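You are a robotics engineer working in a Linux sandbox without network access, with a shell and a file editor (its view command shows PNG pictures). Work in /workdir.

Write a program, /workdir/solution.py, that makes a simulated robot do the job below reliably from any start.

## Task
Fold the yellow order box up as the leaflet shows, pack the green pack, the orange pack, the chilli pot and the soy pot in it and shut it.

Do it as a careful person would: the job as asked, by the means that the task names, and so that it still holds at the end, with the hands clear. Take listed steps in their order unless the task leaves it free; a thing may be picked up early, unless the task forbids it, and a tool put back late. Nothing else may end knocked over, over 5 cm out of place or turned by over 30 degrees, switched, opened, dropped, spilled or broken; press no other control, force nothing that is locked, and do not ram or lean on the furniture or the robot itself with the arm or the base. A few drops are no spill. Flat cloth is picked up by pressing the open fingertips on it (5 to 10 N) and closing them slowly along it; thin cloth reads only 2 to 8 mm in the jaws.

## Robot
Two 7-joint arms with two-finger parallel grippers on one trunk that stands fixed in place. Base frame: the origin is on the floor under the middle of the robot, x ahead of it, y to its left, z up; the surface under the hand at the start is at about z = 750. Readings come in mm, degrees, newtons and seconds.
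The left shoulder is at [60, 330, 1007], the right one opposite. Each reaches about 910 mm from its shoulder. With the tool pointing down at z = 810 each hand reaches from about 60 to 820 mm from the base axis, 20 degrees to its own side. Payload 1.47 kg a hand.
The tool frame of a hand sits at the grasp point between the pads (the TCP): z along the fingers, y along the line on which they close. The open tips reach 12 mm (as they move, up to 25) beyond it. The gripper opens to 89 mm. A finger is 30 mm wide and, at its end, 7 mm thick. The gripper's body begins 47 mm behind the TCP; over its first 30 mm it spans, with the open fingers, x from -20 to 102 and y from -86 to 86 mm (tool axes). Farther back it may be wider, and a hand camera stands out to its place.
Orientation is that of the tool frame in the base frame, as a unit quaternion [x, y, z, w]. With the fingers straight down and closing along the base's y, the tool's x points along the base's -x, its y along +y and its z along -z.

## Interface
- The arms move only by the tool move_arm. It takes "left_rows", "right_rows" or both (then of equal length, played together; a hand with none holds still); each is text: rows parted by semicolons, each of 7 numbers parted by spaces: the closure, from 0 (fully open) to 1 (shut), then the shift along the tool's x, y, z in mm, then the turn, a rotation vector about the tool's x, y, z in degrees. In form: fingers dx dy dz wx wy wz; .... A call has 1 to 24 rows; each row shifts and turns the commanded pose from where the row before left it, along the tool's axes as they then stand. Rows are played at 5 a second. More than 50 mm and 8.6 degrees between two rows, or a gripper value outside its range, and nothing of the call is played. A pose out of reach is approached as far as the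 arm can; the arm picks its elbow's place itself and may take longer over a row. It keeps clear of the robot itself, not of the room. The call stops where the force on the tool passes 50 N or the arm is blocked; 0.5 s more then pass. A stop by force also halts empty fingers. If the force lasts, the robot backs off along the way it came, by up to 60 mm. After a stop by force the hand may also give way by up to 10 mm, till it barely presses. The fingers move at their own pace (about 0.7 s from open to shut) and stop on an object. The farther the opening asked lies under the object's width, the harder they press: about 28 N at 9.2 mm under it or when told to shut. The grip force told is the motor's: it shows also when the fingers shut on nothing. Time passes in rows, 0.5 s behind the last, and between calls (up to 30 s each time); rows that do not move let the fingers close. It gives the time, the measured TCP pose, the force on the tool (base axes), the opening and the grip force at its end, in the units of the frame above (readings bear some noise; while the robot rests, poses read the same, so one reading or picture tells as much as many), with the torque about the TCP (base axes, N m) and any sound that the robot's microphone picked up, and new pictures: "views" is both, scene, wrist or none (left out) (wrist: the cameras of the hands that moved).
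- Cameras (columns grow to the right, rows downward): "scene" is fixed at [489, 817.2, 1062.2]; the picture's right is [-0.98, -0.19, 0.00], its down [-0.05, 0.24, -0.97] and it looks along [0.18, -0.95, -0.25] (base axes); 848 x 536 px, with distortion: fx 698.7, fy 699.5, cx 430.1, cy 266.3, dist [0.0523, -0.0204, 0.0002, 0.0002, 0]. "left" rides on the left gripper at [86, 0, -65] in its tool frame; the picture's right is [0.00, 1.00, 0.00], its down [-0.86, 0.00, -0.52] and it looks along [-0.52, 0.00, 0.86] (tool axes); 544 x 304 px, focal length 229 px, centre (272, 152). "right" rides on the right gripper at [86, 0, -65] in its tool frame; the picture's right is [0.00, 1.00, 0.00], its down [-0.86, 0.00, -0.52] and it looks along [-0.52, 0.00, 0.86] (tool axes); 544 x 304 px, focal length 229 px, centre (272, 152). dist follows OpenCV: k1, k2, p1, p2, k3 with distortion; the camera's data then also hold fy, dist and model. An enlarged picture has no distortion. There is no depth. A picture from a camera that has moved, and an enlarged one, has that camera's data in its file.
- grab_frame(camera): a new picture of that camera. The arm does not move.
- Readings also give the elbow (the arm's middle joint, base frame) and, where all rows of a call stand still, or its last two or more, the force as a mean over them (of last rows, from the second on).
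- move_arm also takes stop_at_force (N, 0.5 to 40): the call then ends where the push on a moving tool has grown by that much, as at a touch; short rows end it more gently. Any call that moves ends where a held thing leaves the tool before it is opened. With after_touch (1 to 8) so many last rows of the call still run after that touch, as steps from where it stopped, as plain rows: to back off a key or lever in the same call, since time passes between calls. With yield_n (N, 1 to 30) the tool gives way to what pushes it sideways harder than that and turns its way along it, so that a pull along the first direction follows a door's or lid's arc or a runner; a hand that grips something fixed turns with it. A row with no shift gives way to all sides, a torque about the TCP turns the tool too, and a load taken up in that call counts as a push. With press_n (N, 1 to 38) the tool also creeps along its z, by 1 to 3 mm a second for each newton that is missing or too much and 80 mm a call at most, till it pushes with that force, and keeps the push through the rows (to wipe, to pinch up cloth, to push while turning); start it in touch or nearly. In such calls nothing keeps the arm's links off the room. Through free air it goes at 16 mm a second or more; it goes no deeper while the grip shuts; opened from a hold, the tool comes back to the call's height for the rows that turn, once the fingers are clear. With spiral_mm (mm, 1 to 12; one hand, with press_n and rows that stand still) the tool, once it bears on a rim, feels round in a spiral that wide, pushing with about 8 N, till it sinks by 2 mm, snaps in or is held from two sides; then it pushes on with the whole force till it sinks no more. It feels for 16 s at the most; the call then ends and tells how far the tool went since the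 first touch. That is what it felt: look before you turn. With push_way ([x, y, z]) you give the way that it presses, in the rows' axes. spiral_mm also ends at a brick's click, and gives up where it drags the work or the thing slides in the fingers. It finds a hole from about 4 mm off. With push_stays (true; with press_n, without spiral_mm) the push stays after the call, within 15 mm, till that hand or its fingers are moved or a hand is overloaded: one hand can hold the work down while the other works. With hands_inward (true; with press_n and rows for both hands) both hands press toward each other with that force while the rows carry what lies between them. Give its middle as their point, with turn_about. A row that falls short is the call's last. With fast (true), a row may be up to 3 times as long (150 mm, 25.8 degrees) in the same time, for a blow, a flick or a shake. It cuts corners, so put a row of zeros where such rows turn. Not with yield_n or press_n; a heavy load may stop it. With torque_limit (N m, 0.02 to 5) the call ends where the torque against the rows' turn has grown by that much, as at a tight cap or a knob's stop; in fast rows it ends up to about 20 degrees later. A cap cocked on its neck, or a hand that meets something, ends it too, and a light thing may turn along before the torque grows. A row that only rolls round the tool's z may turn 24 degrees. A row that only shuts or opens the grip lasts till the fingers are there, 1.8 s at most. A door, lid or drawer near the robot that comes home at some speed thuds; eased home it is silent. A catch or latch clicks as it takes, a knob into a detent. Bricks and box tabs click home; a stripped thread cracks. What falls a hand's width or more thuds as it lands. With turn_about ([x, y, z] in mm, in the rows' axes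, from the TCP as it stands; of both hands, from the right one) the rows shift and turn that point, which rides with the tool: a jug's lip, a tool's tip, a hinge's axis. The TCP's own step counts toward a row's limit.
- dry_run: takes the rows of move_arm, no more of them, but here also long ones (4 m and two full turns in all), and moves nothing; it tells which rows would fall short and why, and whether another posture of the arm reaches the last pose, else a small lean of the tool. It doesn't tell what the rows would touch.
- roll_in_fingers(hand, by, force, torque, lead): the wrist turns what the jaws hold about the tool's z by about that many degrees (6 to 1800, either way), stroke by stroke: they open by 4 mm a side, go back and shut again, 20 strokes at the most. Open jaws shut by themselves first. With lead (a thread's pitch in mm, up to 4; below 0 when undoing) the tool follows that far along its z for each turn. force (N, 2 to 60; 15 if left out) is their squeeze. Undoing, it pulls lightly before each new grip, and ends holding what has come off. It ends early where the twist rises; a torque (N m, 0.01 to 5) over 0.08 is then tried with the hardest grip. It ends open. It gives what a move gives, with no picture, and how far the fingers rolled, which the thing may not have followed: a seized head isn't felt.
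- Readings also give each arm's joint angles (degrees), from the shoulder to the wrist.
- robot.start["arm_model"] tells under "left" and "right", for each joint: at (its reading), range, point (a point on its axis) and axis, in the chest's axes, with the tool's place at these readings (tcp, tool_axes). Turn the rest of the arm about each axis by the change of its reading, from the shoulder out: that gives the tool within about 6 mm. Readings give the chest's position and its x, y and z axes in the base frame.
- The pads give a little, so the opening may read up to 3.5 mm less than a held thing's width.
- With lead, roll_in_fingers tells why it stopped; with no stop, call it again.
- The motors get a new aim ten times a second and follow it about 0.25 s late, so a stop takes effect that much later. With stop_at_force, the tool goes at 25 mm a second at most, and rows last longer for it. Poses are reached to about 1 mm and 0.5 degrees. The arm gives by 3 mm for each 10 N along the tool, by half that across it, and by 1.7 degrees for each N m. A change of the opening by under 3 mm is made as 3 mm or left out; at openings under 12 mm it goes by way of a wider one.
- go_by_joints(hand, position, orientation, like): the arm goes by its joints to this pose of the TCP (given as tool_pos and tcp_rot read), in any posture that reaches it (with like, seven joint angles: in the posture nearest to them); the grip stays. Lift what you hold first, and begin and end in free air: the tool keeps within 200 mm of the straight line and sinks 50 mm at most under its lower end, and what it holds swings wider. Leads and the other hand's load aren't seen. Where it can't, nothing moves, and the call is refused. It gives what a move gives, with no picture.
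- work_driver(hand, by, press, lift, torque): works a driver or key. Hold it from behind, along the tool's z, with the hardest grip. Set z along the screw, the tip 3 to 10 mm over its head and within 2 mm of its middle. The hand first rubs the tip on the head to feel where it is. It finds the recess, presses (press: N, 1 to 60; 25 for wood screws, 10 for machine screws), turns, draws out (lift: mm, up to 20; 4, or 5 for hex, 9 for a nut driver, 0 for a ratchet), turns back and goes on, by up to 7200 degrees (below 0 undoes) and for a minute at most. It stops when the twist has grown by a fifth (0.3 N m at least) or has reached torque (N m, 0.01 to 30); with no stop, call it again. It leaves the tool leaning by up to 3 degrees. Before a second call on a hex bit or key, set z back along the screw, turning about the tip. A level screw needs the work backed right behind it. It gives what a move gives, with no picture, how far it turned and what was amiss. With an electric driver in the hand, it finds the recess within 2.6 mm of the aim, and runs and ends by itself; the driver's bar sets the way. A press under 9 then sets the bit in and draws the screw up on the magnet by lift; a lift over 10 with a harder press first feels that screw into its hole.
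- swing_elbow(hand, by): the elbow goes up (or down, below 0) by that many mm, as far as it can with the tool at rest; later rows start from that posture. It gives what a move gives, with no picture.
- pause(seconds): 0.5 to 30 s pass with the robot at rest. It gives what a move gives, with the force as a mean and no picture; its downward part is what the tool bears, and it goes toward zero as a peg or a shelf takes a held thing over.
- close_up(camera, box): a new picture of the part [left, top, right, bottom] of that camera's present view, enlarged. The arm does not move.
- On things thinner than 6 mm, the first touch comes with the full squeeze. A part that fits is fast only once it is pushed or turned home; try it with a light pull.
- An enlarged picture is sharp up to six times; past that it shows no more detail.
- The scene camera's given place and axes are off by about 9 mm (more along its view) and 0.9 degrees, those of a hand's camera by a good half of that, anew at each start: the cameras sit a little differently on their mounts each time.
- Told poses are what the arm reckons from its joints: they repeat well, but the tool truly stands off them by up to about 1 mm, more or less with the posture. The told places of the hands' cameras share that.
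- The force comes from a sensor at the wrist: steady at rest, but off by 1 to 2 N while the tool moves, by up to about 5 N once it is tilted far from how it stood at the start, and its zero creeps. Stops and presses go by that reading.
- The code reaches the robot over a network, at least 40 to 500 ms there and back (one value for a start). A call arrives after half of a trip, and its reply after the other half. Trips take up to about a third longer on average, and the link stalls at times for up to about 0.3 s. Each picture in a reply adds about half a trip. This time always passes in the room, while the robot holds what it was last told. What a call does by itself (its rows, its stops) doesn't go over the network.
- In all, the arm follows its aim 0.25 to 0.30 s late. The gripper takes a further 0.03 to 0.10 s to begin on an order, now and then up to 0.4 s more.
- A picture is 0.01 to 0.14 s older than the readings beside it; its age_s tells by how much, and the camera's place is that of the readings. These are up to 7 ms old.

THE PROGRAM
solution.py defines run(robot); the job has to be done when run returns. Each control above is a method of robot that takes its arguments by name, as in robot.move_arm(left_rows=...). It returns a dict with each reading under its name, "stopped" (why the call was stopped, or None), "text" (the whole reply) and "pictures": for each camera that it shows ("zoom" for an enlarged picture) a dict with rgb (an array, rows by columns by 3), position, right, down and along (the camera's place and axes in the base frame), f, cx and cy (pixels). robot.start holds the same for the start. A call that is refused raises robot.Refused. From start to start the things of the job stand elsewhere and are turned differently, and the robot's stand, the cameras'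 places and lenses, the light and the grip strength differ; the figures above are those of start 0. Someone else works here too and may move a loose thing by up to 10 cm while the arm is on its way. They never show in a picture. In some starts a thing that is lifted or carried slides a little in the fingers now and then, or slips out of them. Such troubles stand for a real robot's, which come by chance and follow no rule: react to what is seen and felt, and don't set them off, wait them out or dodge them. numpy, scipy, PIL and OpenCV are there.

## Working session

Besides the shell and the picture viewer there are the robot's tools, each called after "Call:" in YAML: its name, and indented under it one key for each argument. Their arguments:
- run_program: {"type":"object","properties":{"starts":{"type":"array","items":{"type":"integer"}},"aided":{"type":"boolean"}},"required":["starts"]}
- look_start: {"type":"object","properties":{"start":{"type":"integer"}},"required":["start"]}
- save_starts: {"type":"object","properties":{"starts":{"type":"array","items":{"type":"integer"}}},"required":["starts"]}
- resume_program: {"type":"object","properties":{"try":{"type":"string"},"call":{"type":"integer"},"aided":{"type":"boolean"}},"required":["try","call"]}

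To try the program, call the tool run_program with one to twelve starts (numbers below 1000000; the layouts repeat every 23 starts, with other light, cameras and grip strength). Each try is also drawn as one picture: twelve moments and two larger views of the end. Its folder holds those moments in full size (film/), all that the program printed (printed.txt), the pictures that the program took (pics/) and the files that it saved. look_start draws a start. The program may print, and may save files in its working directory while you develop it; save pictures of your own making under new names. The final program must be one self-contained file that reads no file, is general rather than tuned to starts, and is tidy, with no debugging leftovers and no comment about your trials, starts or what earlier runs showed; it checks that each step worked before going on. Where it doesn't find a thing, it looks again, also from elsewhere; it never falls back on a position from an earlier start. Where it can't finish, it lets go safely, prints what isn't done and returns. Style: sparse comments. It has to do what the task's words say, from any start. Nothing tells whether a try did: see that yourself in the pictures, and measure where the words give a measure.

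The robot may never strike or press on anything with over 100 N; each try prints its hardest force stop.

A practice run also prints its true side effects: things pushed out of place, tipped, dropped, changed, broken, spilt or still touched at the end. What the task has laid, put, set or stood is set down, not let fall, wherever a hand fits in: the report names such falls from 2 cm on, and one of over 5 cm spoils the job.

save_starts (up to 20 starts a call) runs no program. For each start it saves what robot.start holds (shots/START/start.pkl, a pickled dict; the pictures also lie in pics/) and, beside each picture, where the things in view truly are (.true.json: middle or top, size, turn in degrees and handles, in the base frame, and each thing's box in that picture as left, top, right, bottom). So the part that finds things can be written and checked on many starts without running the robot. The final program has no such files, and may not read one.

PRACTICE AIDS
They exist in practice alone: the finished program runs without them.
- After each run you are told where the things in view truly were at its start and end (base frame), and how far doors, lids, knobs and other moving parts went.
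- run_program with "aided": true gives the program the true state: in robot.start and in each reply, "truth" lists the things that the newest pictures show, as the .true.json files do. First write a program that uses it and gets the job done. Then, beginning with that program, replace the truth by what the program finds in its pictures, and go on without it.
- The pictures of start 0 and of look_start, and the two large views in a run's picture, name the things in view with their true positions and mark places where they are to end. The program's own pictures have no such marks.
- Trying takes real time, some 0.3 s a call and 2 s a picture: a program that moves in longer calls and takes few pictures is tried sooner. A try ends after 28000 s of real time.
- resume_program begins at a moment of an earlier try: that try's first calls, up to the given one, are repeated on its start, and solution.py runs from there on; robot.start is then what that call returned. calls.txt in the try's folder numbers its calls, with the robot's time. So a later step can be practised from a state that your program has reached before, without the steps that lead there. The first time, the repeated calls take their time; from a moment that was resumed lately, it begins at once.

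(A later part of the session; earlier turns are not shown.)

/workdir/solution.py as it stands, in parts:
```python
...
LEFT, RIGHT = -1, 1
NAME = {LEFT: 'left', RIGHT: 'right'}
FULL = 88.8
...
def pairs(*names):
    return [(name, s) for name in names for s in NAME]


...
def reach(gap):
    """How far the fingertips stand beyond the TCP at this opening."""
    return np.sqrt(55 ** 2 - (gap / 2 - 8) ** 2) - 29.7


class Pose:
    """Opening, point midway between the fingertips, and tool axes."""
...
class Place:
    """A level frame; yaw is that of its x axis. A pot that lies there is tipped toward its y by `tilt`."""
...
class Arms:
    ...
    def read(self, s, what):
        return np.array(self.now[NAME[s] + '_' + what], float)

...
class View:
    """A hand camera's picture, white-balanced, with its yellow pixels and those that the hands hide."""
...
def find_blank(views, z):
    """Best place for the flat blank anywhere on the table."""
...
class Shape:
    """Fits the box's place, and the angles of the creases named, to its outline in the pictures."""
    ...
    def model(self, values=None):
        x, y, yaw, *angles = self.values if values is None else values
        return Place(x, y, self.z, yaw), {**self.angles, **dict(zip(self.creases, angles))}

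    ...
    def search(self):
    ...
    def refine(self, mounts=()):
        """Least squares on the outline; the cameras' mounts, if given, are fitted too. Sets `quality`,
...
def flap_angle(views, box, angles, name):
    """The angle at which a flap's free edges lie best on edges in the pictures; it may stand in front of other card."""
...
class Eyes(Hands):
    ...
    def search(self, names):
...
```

View /workdir/tmp/a.png

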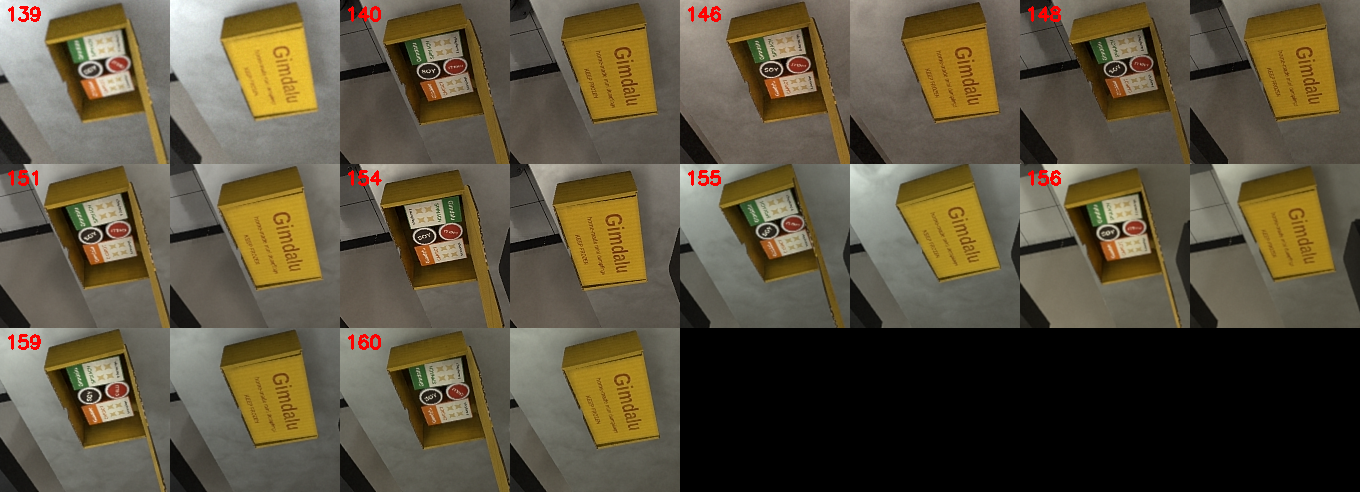

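View /workdir/tmp/b.png

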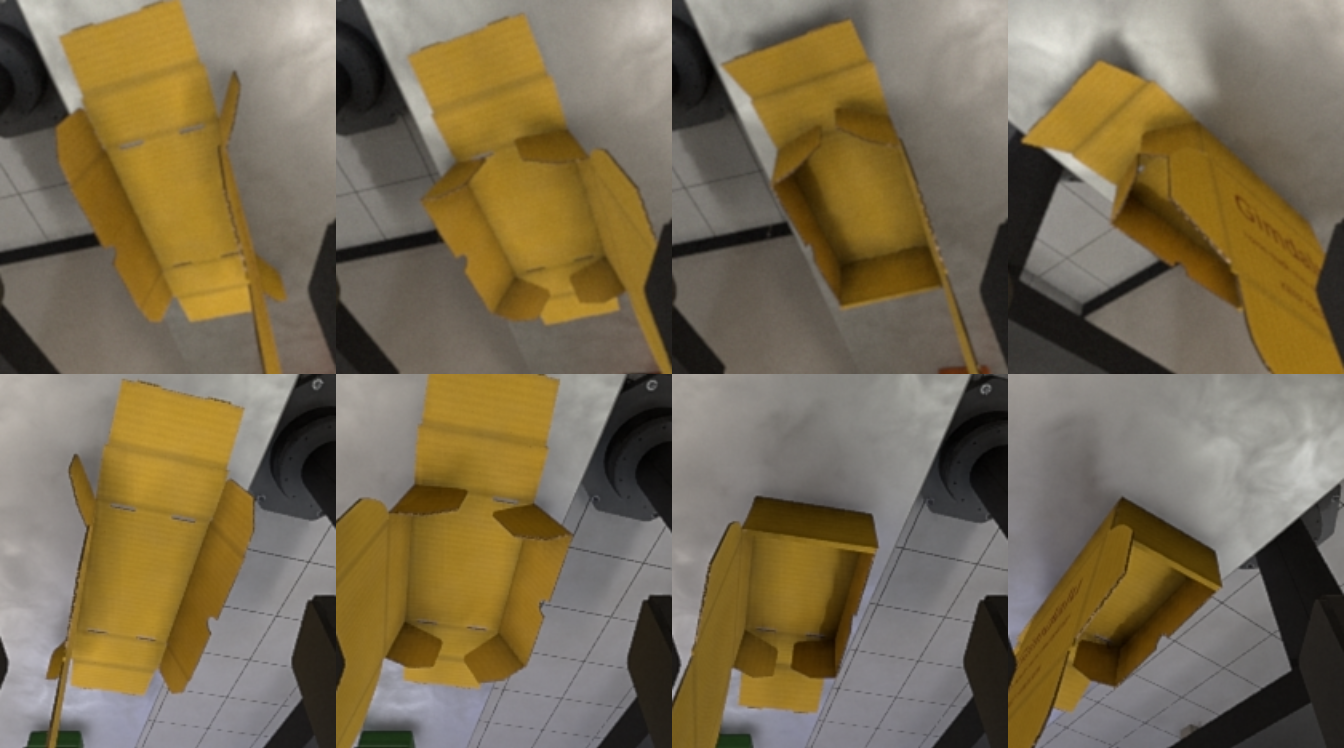

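```bash
cd /workdir && cat > dev/r1.py <<'E'
import sys,glob,json,os
exec(open('/workdir/solution.py').read())
def load(run):
    out=[]
    for p in sorted(glob.glob(f'/workdir/runs/{run}/pics/*.png')):
        if 'scene' in p: continue
        j=json.load(open(p[:-3]+'json')); j['rgb']=cv2.imread(p)[...,::-1].copy(); j['n']=int(os.path.basename(p)[:3]); j['s']=LEFT if 'left' in p else RIGHT; out.append(j)
    return out
def pose(p):
    C=np.column_stack([p['right'],p['down'],p['along']]); a=np.arcsin(.517)
    T=np.column_stack([[0,1,0],[-np.cos(a),0,-np.sin(a)],[-np.sin(a),0,np.cos(a)]]); R=C@T.T
    return Pose(FULL,np.array(p['position'])-R@[86,0,-65]+R[:,2]*reach(FULL),R)
def duos(run):
    P=load(run); return [(a,b) for a,b in zip(P,P[1:]) if a['s']==LEFT and b['s']==RIGHT and b['n']==a['n']+1]
def views(d,M): H={p['s']:pose(p) for p in d}; return [View(p['s'],p,H,M[p['s']]) for p in d]
def calib(D,z=750):
    M={s:np.zeros(6) for s in NAME}; V=sum([views(d,M) for d in D[1:4]],[])
    sh=Shape(V,find_blank(V,z),{}).search().refine(list(M.values())); V=sum([views(d,M) for d in D[1:4]],[])
    sh=Shape(V,sh.model()[0],{}).refine(list(M.values())); return M,sh
if __name__=='__main__':
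    D=duos('057_start157'); print([d[0]['n'] for d in D]); M,sh=calib(D); print(sh.quality,sh.values.round(1),np.round(list(M.values()),1))
    box=Place(533,-20,750,-90); be=pairs('back ear'); ears=pairs('front ear','back ear')
    for d,ang,free in ((D[-6],{},[]),(D[-5],{'back':22},['back']),(D[-4],{'front':68,'back':95,**dict.fromkeys(be,-25)},['front','back']+be),(D[-3],{'front':55,'back':85,**dict.fromkeys(ears,80)},['front','back']+ears)):
        V=views(d,M); sh=Shape(V,box,ang,free).search().refine(); box,A=sh.model(); print(d[0]['n'],round(sh.quality,2),sh.values.round(1))
    print([flap_angle(V,box,A,e) for e in ears])
E
python3 dev/r1.py; cat runs/057_start157/pics/259_left.json | cut -c1-200; awk 'NR>=179 && NR<=218 {printf "%s:%.1f%s ", $1, $2-p, substr($4,1,2)} {p=$2}' runs/057_start157/calls.txt
```

```text
[12, 27, 32, 43, 95, 105, 118, 130, 143, 170, 216, 259, 317, 321]
0.9603429796355841 [ 621.4 -182.1  -88.7] [[ 1.9 -2.   7.1 -5.  -0.5  0.2]
 [ 4.  -4.4 -0.9 -1.7  1.7  4.9]]
143 0.93 [530.5 -20.2 -89.3]
170 0.89 [531.2 -21.  -89.2  21.6]
216 0.88 [527.7 -19.4 -88.3  62.   92.3 -26.3 -27.1]
259 0.88 [536.1 -35.1 -85.7  56.5  79.6  70.4  85.2  67.   62.8]
[74, 88, 74, 80]
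{"position": [571.0, 265.0, 1064.5], "right": [0.9643, -0.2647, 0.0023], "down": [-0.2272, -0.8233, 0.5203], "along": [-0.1358, -0.5023, -0.8539], "f": 228.8, "cx": 272.0, "cy": 152.0, "age_s": 0.102}
179:0.2gr 180:0.3gr 181:4.1mo 182:2.7mo 183:2.3mo 184:4.9mo 185:1.3mo 186:3.1mo 187:9.7mo 188:2.4mo 189:1.7mo 190:3.2mo 191:8.9mo 192:1.3mo 193:2.7mo 194:1.5mo 195:1.4mo 196:0.9mo 197:2.7mo 198:3.7mo 199:2.8mo 200:2.2mo 201:1.7mo 202:1.4mo 203:3.3mo 204:9.7mo 205:2.4mo 206:2.4mo 207:3.1mo 208:9.8mo 209:1.5mo 210:1.5mo 211:2.8mo 212:5.4mo 213:1.4go 214:1.3mo 215:3.8mo 216:1.5go 217:1.5mo 218:0.2gr 
```

```bash
cd /workdir && python3 - <<'E'
import glob,re
for d in sorted(glob.glob('runs/05[125]_*')):
    L=open(d+'/log.txt').read().split('\n')
    for k,l in enumerate(L):
        if ' ears [' in l:
            t=re.findall(r'(\w+) (-?\d+)/(-?\d+)',L[k-1]); P=[x for x in L[:k] if 'ear pushed' in x][-4:]
            print(d[-2:], re.search(r'\[.*?\]',l)[0], 'true',[int(b) for n,a,b in t], 'sil',[int(a) for n,a,b in t][2:], 'x', [re.search(r'box \[ *(-?\d+)',x)[1] for x in P], re.search(r'at \[ *(\d+)',L[k-1])[1])
E
```

```text
46 [84, 86, 80, 76] true [59, 80, 85, 85, 81, 78] sil [83, 81, 75, 76] x ['-1', '-1', '0', '0'] 486
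47 [82, 82, 78, 76] true [58, 77, 82, 83, 77, 77] sil [79, 78, 73, 74] x ['0', '0', '0', '1'] 483
48 [82, 84, 76, 74] true [57, 78, 82, 83, 77, 76] sil [78, 78, 73, 67] x ['-1', '-1', '-1', '-1'] 534
49 [82, 82, 78, 76] true [58, 78, 82, 81, 77, 76] sil [79, 76, 77, 73] x ['0', '0', '0', '0'] 481
50 [82, 82, 76, 76] true [59, 76, 82, 82, 77, 78] sil [82, 75, 76, 72] x ['-1', '-1', '0', '0'] 473
51 [80, 82, 78, 76] true [57, 75, 81, 81, 77, 76] sil [78, 77, 75, 71] x ['0', '0', '-1', '1'] 481
52 [82, 80, 76, 74] true [57, 75, 81, 80, 76, 75] sil [79, 77, 74, 66] x ['-1', '-1', '-1', '0'] 475
53 [84, 80, 78, 76] true [57, 77, 82, 81, 77, 76] sil [81, 75, 78, 74] x ['-1', '-1', '-1', '-1'] 479
58 [82, 84, 78, 74] true [58, 78, 82, 83, 78, 76] sil [78, 78, 71, 66] x ['0', '0', '0', '0'] 537
60 [82, 82, 76, 76] true [57, 77, 82, 82, 76, 76] sil [77, 74, 67, 78] x ['0', '0', '0', '0'] 532
61 [82, 82, 76, 78] true [57, 77, 82, 80, 77, 78] sil [79, 75, 81, 73] x ['0', '0', '0', '0'] 477
66 [80, 80, 76, 76] true [57, 76, 80, 81, 75, 76] sil [75, 74, 69, 72] x ['0', '0', '1', '1'] 473
46 [86, 84, 82, 78] true [59, 80, 84, 84, 80, 79] sil [81, 81, 74, 69] x ['0', '0', '0', '0'] 482
47 [82, 86, 78, 76] true [60, 76, 83, 84, 78, 78] sil [82, 79, 75, 76] x ['0', '0', '1', '1'] 482
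48 [82, 82, 78, 74] true [58, 78, 82, 82, 78, 76] sil [80, 77, 78, 71] x ['0', '0', '0', '0'] 534
53 [84, 82, 76, 76] true [57, 76, 82, 82, 76, 75] sil [80, 77, 75, 73] x ['0', '0', '0', '0'] 477
54 [84, 84, 78, 78] true [59, 78, 84, 83, 78, 78] sil [79, 76, 76, 76] x ['-2', '-2', '-2', '-2'] 480
55 [84, 84, 78, 80] true [58, 79, 84, 84, 77, 79] sil [83, 81, 78, 81] x ['1', '1', '1', '1'] 476
56 [84, 84, 80, 78] true [58, 79, 84, 84, 81, 78] sil [81, 79, 76, 68] x ['0', '0', '0', '0'] 481
57 [82, 82, 78, 78] true [59, 78, 82, 82, 78, 78] sil [81, 77, 87, 78] x ['0', '0', '0', '1'] 471
70 [80, 82, 76, 76] true [57, 76, 81, 82, 75, 76] sil [78, 80, 73, 74] x ['0', '0', '0', '0'] 482
71 [82, 84, 76, 76] true [59, 75, 82, 83, 76, 76] sil [78, 75, 72, 66] x ['-2', '-2', '-1', '-1'] 531
77 [84, 82, 80, 78] true [59, 77, 84, 83, 79, 78] sil [82, 79, 79, 78] x ['-1', '-1', '0', '0'] 481
79 [84, 86, 80, 78] true [59, 80, 85, 86, 79, 79] sil [83, 82, 74, 70] x ['0', '0', '1', '1'] 482
82 [80, 82, 74, 74] true [57, 78, 81, 81, 75, 75] sil [75, 78, 66, 68] x ['1', '1', '1', '1'] 485
85 [82, 82, 76, 74] true [59, 78, 83, 83, 77, 76] sil [80, 77, 73, 66] x ['0', '0', '0', '0'] 532
86 [82, 82, 78, 76] true [58, 78, 82, 82, 78, 76] sil [80, 77, 74, 77] x ['-1', '-1', '-1', '-1'] 481
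87 [80, 80, 76, 76] true [57, 76, 81, 81, 76, 76] sil [80, 78, 72, 75] x ['0', '0', '0', '0'] 484
88 [84, 84, 78, 76] true [58, 79, 84, 83, 78, 76] sil [81, 78, 74, 71] x ['0', '0', '0', '0'] 535
90 [82, 82, 76, 74] true [56, 77, 82, 81, 75, 75] sil [79, 78, 72, 82] x ['0', '0', '0', '0'] 482
91 [84, 82, 78, 78] true [59, 79, 84, 83, 78, 77] sil [81, 78, 79, 81] x ['-1', '-1', '-1', '-1'] 481
```

```bash
cd /workdir && cat > solution.py <<'E'
def run(robot):
    s = robot.start
    print(s['stopped'], {k: s[k] for k in s if k.endswith(('tool_pos', '_force', 'opening'))})
E
```

```text
(no output)
```

Call:
resume_program:
  try: "057_start157"
  call: 186

```text
start 157: the program ran to its end; ended at 487 s after 0 calls; force stops 0; side effects: order box is still touched; picture: runs/058_start157/film.png
truly, at the start (base frame, mm): yellow order box middle [620.0, -182.0, 751.0], turned -89.0 degrees; green pack middle [575.0, 209.0, 764.0], turned -76.0 degrees; yellow order box inside top [624.0, -182.0, 752.0], turned -89.0 degrees; orange pack middle [612.0, -455.0, 764.0], turned -99.0 degrees; chilli pot middle [718.0, 188.0, 764.0], turned -61.0 degrees; soy pot middle [729.0, -454.0, 764.0], turned -87.0 degrees; yellow order box right front ear middle [537.0, -306.0, 751.0], turned to -0.0 degrees (shut 90.0, open 0.0); yellow order box front wall middle [533.0, -184.0, 751.0], turned to 0.0 degrees (shut 90.0, open 0.0); yellow order box right outer wall middle [623.0, -309.0, 751.0], turned to -0.0 degrees (shut 90.0, open 0.0); yellow order box right wall top middle [624.0, -340.0, 751.0], turned to 0.0 degrees (shut 90.0, open 0.0); yellow order box right inner wall middle [624.0, -370.0, 751.0], turned to 0.0 degrees (shut 90.0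, open 0.0); yellow order box right back ear middle [708.0, -302.0, 751.0], turned to 0.0 degrees (shut 90.0, open 0.0); yellow order box left front ear middle [532.0, -62.0, 751.0], turned to -0.0 degrees (shut 90.0, open 0.0); yellow order box back wall middle [707.0, -180.0, 751.0], turned to -0.0 degrees (shut 90.0, open 0.0); yellow order box left outer wall middle [617.0, -55.0, 751.0], turned to -0.0 degrees (shut 90.0, open 0.0); yellow order box left wall top middle [616.0, -24.0, 751.0], turned to 0.0 degrees (shut 90.0, open 0.0)
truly, at the end (base frame, mm): yellow order box middle [528.0, -20.0, 751.0], turned -88.0 degrees; green pack middle [576.0, 345.0, 764.0], turned -75.0 degrees; yellow order box inside top [532.0, -20.0, 752.0], turned -88.0 degrees; orange pack middle [612.0, -455.0, 764.0], turned -99.0 degrees; chilli pot middle [719.0, 294.0, 764.0], turned -61.0 degrees; yellow order box front wall middle [456.0, -22.0, 776.0], turned to 61.1 degrees (shut 90.0, open 0.0); yellow order box right outer wall middle [531.0, -147.0, 751.0], turned to 0.0 degrees (shut 90.0, open 0.0); yellow order box back wall middle [589.0, -18.0, 779.0], turned to 84.0 degrees (shut 90.0, open 0.0); yellow order box right front ear middle [460.0, -144.0, 774.0], turned to -0.6 degrees (shut 90.0, open 0.0); yellow order box right back ear middle [604.0, -137.0, 777.0], turned to -26.9 degrees (shut 90.0, open 0.0); yellow order box right wall top middle [532.0, -178.0, 751.0], turned to -0.1 degrees (shut 90.0, open 0.0); yellow order box left back ear middle [597.0, 101.0, 777.0], turned to -26.9 degrees (shut 90.0, open 0.0); yellow order box left lid wing middle [595.0, 93.0, 867.0], turned to 0.0 degrees (shut 90.0, open 0.0); yellow order box lid middle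 [598.0, -18.0, 865.0], turned to 0.2 degrees (shut 90.0, open 0.0); yellow order box right lid wing middle [601.0, -129.0, 867.0], turned to 0.0 degrees (shut 90.0, open 0.0); yellow order box right inner wall middle [533.0, -208.0, 751.0], turned to 0.1 degrees (shut 90.0, open 0.0)
truly, parts that move: yellow order box right front ear turns from 90 (shut) to 0 (open) degrees: -0 at the start, -0.7 to -0 on the way, -0.6 at the end; yellow order box front wall turns from 90 (shut) to 0 (open) degrees: 0 at the start, 0 to 137.4 on the way, 61.1 at the end; yellow order box right outer wall turns from 90 (shut) to 0 (open) degrees: -0 at the start, -0 to 0.5 on the way, 0 at the end; yellow order box right wall top turns from 90 (shut) to 0 (open) degrees: 0 at the start, -0.3 to 0 on the way, -0.1 at the end; yellow order box right inner wall turns from 90 (shut) to 0 (open) degrees: 0 at the start, -0.4 to 0.2 on the way, 0.1 at the end; yellow order box right back ear turns from 90 (shut) to 0 (open) degrees: 0 at the start, -53.7 to 0 on the way, -26.9 at the end; yellow order box left front ear turns from 90 (shut) to 0 (open) degrees: -0 at the start, -0.7 to -0 on the way, -0.6 at the end; yellow order box back wall turns from 90 (shut) to 0 (open) degrees: -0 at the start, -0 to 160.3 on the way, 84 at the end
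None {'left_tool_pos': [655.0, 188.1, 830.3], 'left_force': [0.2, 0.0, 0.5], 'left_opening': 0.0, 'left_finger_force': 19.1, 'right_tool_pos': [516.4, -65.2, 775.5], 'right_force': [0.0, 0.4, 12.7], 'right_opening': 60.8, 'right_finger_force': 4.4}
```

```bash
cd /workdir && cp final_056.py solution.py && wc solution.py && ls
```

```text
 1514  9835 76199 solution.py
L
P
S
bak7
bak8
bak9
dev
final_056.py
from
lg
log.txt
mk
mkdev
mkfinal
pics
runs
shots
solution.py
start0
tmp
```

```bash
cd /workdir && cat dev/job.py
```

```text
class Job(Closing):
    def get_bearings(self):
        start = self.robot.start
        views = [View(s, start['pictures'][NAME[s]], self.arms.aim, self.mounts[s]) for s in NAME]
        self.box = find_blank(views, TABLE_Z)
        self.park()
        self.box = find_blank(self.look(), TABLE_Z)
        for _ in range(3):
            felt = self.box
            self.feel_table()
            if self.calibrate() and np.linalg.norm(self.box.origin - felt.origin) < 45:
                self.search([name for name in ITEMS if not self.spot(name, self.views[2:4])])
                return
        raise Failed('the flat blank was not recognised')

    def set_up(self):
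        self.edge = self.feel_edge()
        self.mark('edge %s %.1f' % (self.edge.origin.round(1), self.edge.yaw))
        self.goal = self.choose_place(self.edge)
        self.park()
        for _ in range(3):
            if not self.clear_way(self.goal):
                break
            self.search(list(ITEMS))
        self.survey()
        self.align(self.goal)

    def raise_walls(self):
        ears = pairs('back ear')
        for _ in range(3):
            self.attempt(self.start_back_crease)
            self.survey({'back': 22}, ['back'])
            if self.angles['back'] > 13:
                break
            self.align(self.goal)
        else:
            raise Failed("the back wall's crease did not take")
        for _ in range(3):
            self.attempt(self.raise_front)
            self.survey({'front': 65}, ['front', 'back'], [LEFT])
            if self.angles['front'] > 48:
                break
        else:
            raise Failed('the front wall does not stay up')
        self.let_go(RIGHT)
        for _ in range(3):
            self.attempt(self.raise_back)
            self.survey({'back': 95, **dict.fromkeys(ears, -25)}, ['front', 'back'] + ears)
            if self.angles['back'] > 68:
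                break
        else:
            raise Failed('the back wall does not stay up')
        for _ in range(3):
            if self.box.origin[0] < WORK_X - 15:
                self.attempt(self.slide_back, WORK_X - self.box.origin[0])
                self.survey({}, ['front', 'back'] + ears)

    def turn_ears_in(self):
        ears = pairs('front ear', 'back ear')
        for to in (156, 162, 168):
            for s in NAME:
                self.attempt(self.fold_ears, s, to)
            self.survey({'front': 55, 'back': 85, **dict.fromkeys(ears, 80)}, ['front', 'back'] + ears)
            self.angles.update({ear: flap_angle(self.views, self.box, self.angles, ear) for ear in ears if self.angles[ear] > 40})
            self.mark('ears %s' % [round(self.angles[ear]) for ear in ears])
            if min(self.angles[ear] for ear in ears) >= EAR_IN:
                return
        if min(self.angles[ear] for ear in ears) < EAR_IN - 12:
            raise Failed('an ear does not stay in')

    def finish_tray(self):
        for s, step in ((RIGHT, self.roll_right_wall), (LEFT, self.roll_left_wall)):
            for _ in range(3):
                if self.attempt(step):
                    break
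                self.survey({}, ['front', 'back'] * (s == RIGHT))
            else:
                raise Failed('the %s wall could not be rolled in' % NAME[s])
        self.survey({}, pairs('outer'))
        if min(self.angles[wall] for wall in pairs('outer')) < 78:
            raise Failed('a side wall does not stay up')
        self.angles.update(dict.fromkeys(pairs('outer'), 90))

    def fill(self):
        s = self.side('green pack')
        self.pack('green pack', 42 * s, 4)
        self.pack('orange pack', -42 * s, 4)
        self.spread()
        self.pack('chilli pot', 0, 28)
        self.pack('soy pot', 0, -19)
        for _ in range(6):
            if not all(self.seen_in_box(name) and self.stands(name) for name in ITEMS):
                raise Failed('not all four things are seen standing in the box')
            packs = [name for name in filter(is_pack, ITEMS) if self.outlying(name)]
            if not packs:
                return
            for name in packs:
                self.attempt(self.draw_inward, name, 47)
            self.survey()
        raise Failed("the packs leave no room for the lid's wings")

    def fold_lid_flaps(self):
        for _ in range(3):
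            if self.attempt(self.fold_left_wing):
                break
            self.survey({}, ['lid'])
        else:
            raise Failed('the left wing could not be folded')
        if not any(self.attempt(self.fold_tuck, hands=[RIGHT]) for _ in range(3)):
            raise Failed('the tuck flap could not be folded')
        if not any(self.attempt(self.fold_wing, RIGHT, hands=[RIGHT]) for _ in range(3)):
            raise Failed('the right wing could not be folded')
        for s in (RIGHT, LEFT):
            self.let_wing_go(s)
        self.survey({}, ['lid', 'tuck'])
        if self.angles['tuck'] < 45:
            raise Failed('the tuck flap does not stay folded')

    def shut(self):
        for force in (6, 10, 14):
            self.attempt(self.lower_lid)
            self.attempt(self.press_lid, force)
            self.survey({'lid': 90, 'tuck': 90}, ['lid'])
            if self.angles['lid'] > 82:
                return
        raise Failed('the lid does not stay shut')

    def steps(self):
        return [('finding the blank and the things to pack', self.get_bearings),
                ("laying the blank at the table's edge", self.set_up),
                ('raising the front and back walls', self.raise_walls),
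                ('turning the ears in', self.turn_ears_in),
                ('rolling the side walls in', self.finish_tray),
                ('packing', self.fill),
                ("folding the lid's flaps", self.fold_lid_flaps),
                ('shutting the lid', self.shut)]


def run(robot):
    job = Job(robot)
    steps = job.steps()
    try:
        while steps:
            steps[0][1]()
            steps.pop(0)
        print('The box is folded, packed and shut.')
    except Exception as trouble:
        print('Stopped: %s. Not done: %s.' % (trouble, '; '.join(name for name, _ in steps)))
        try:
            job.retreat()
        except (Failed, robot.Refused) as trouble:
            print('The hands could not draw back:', trouble)
```

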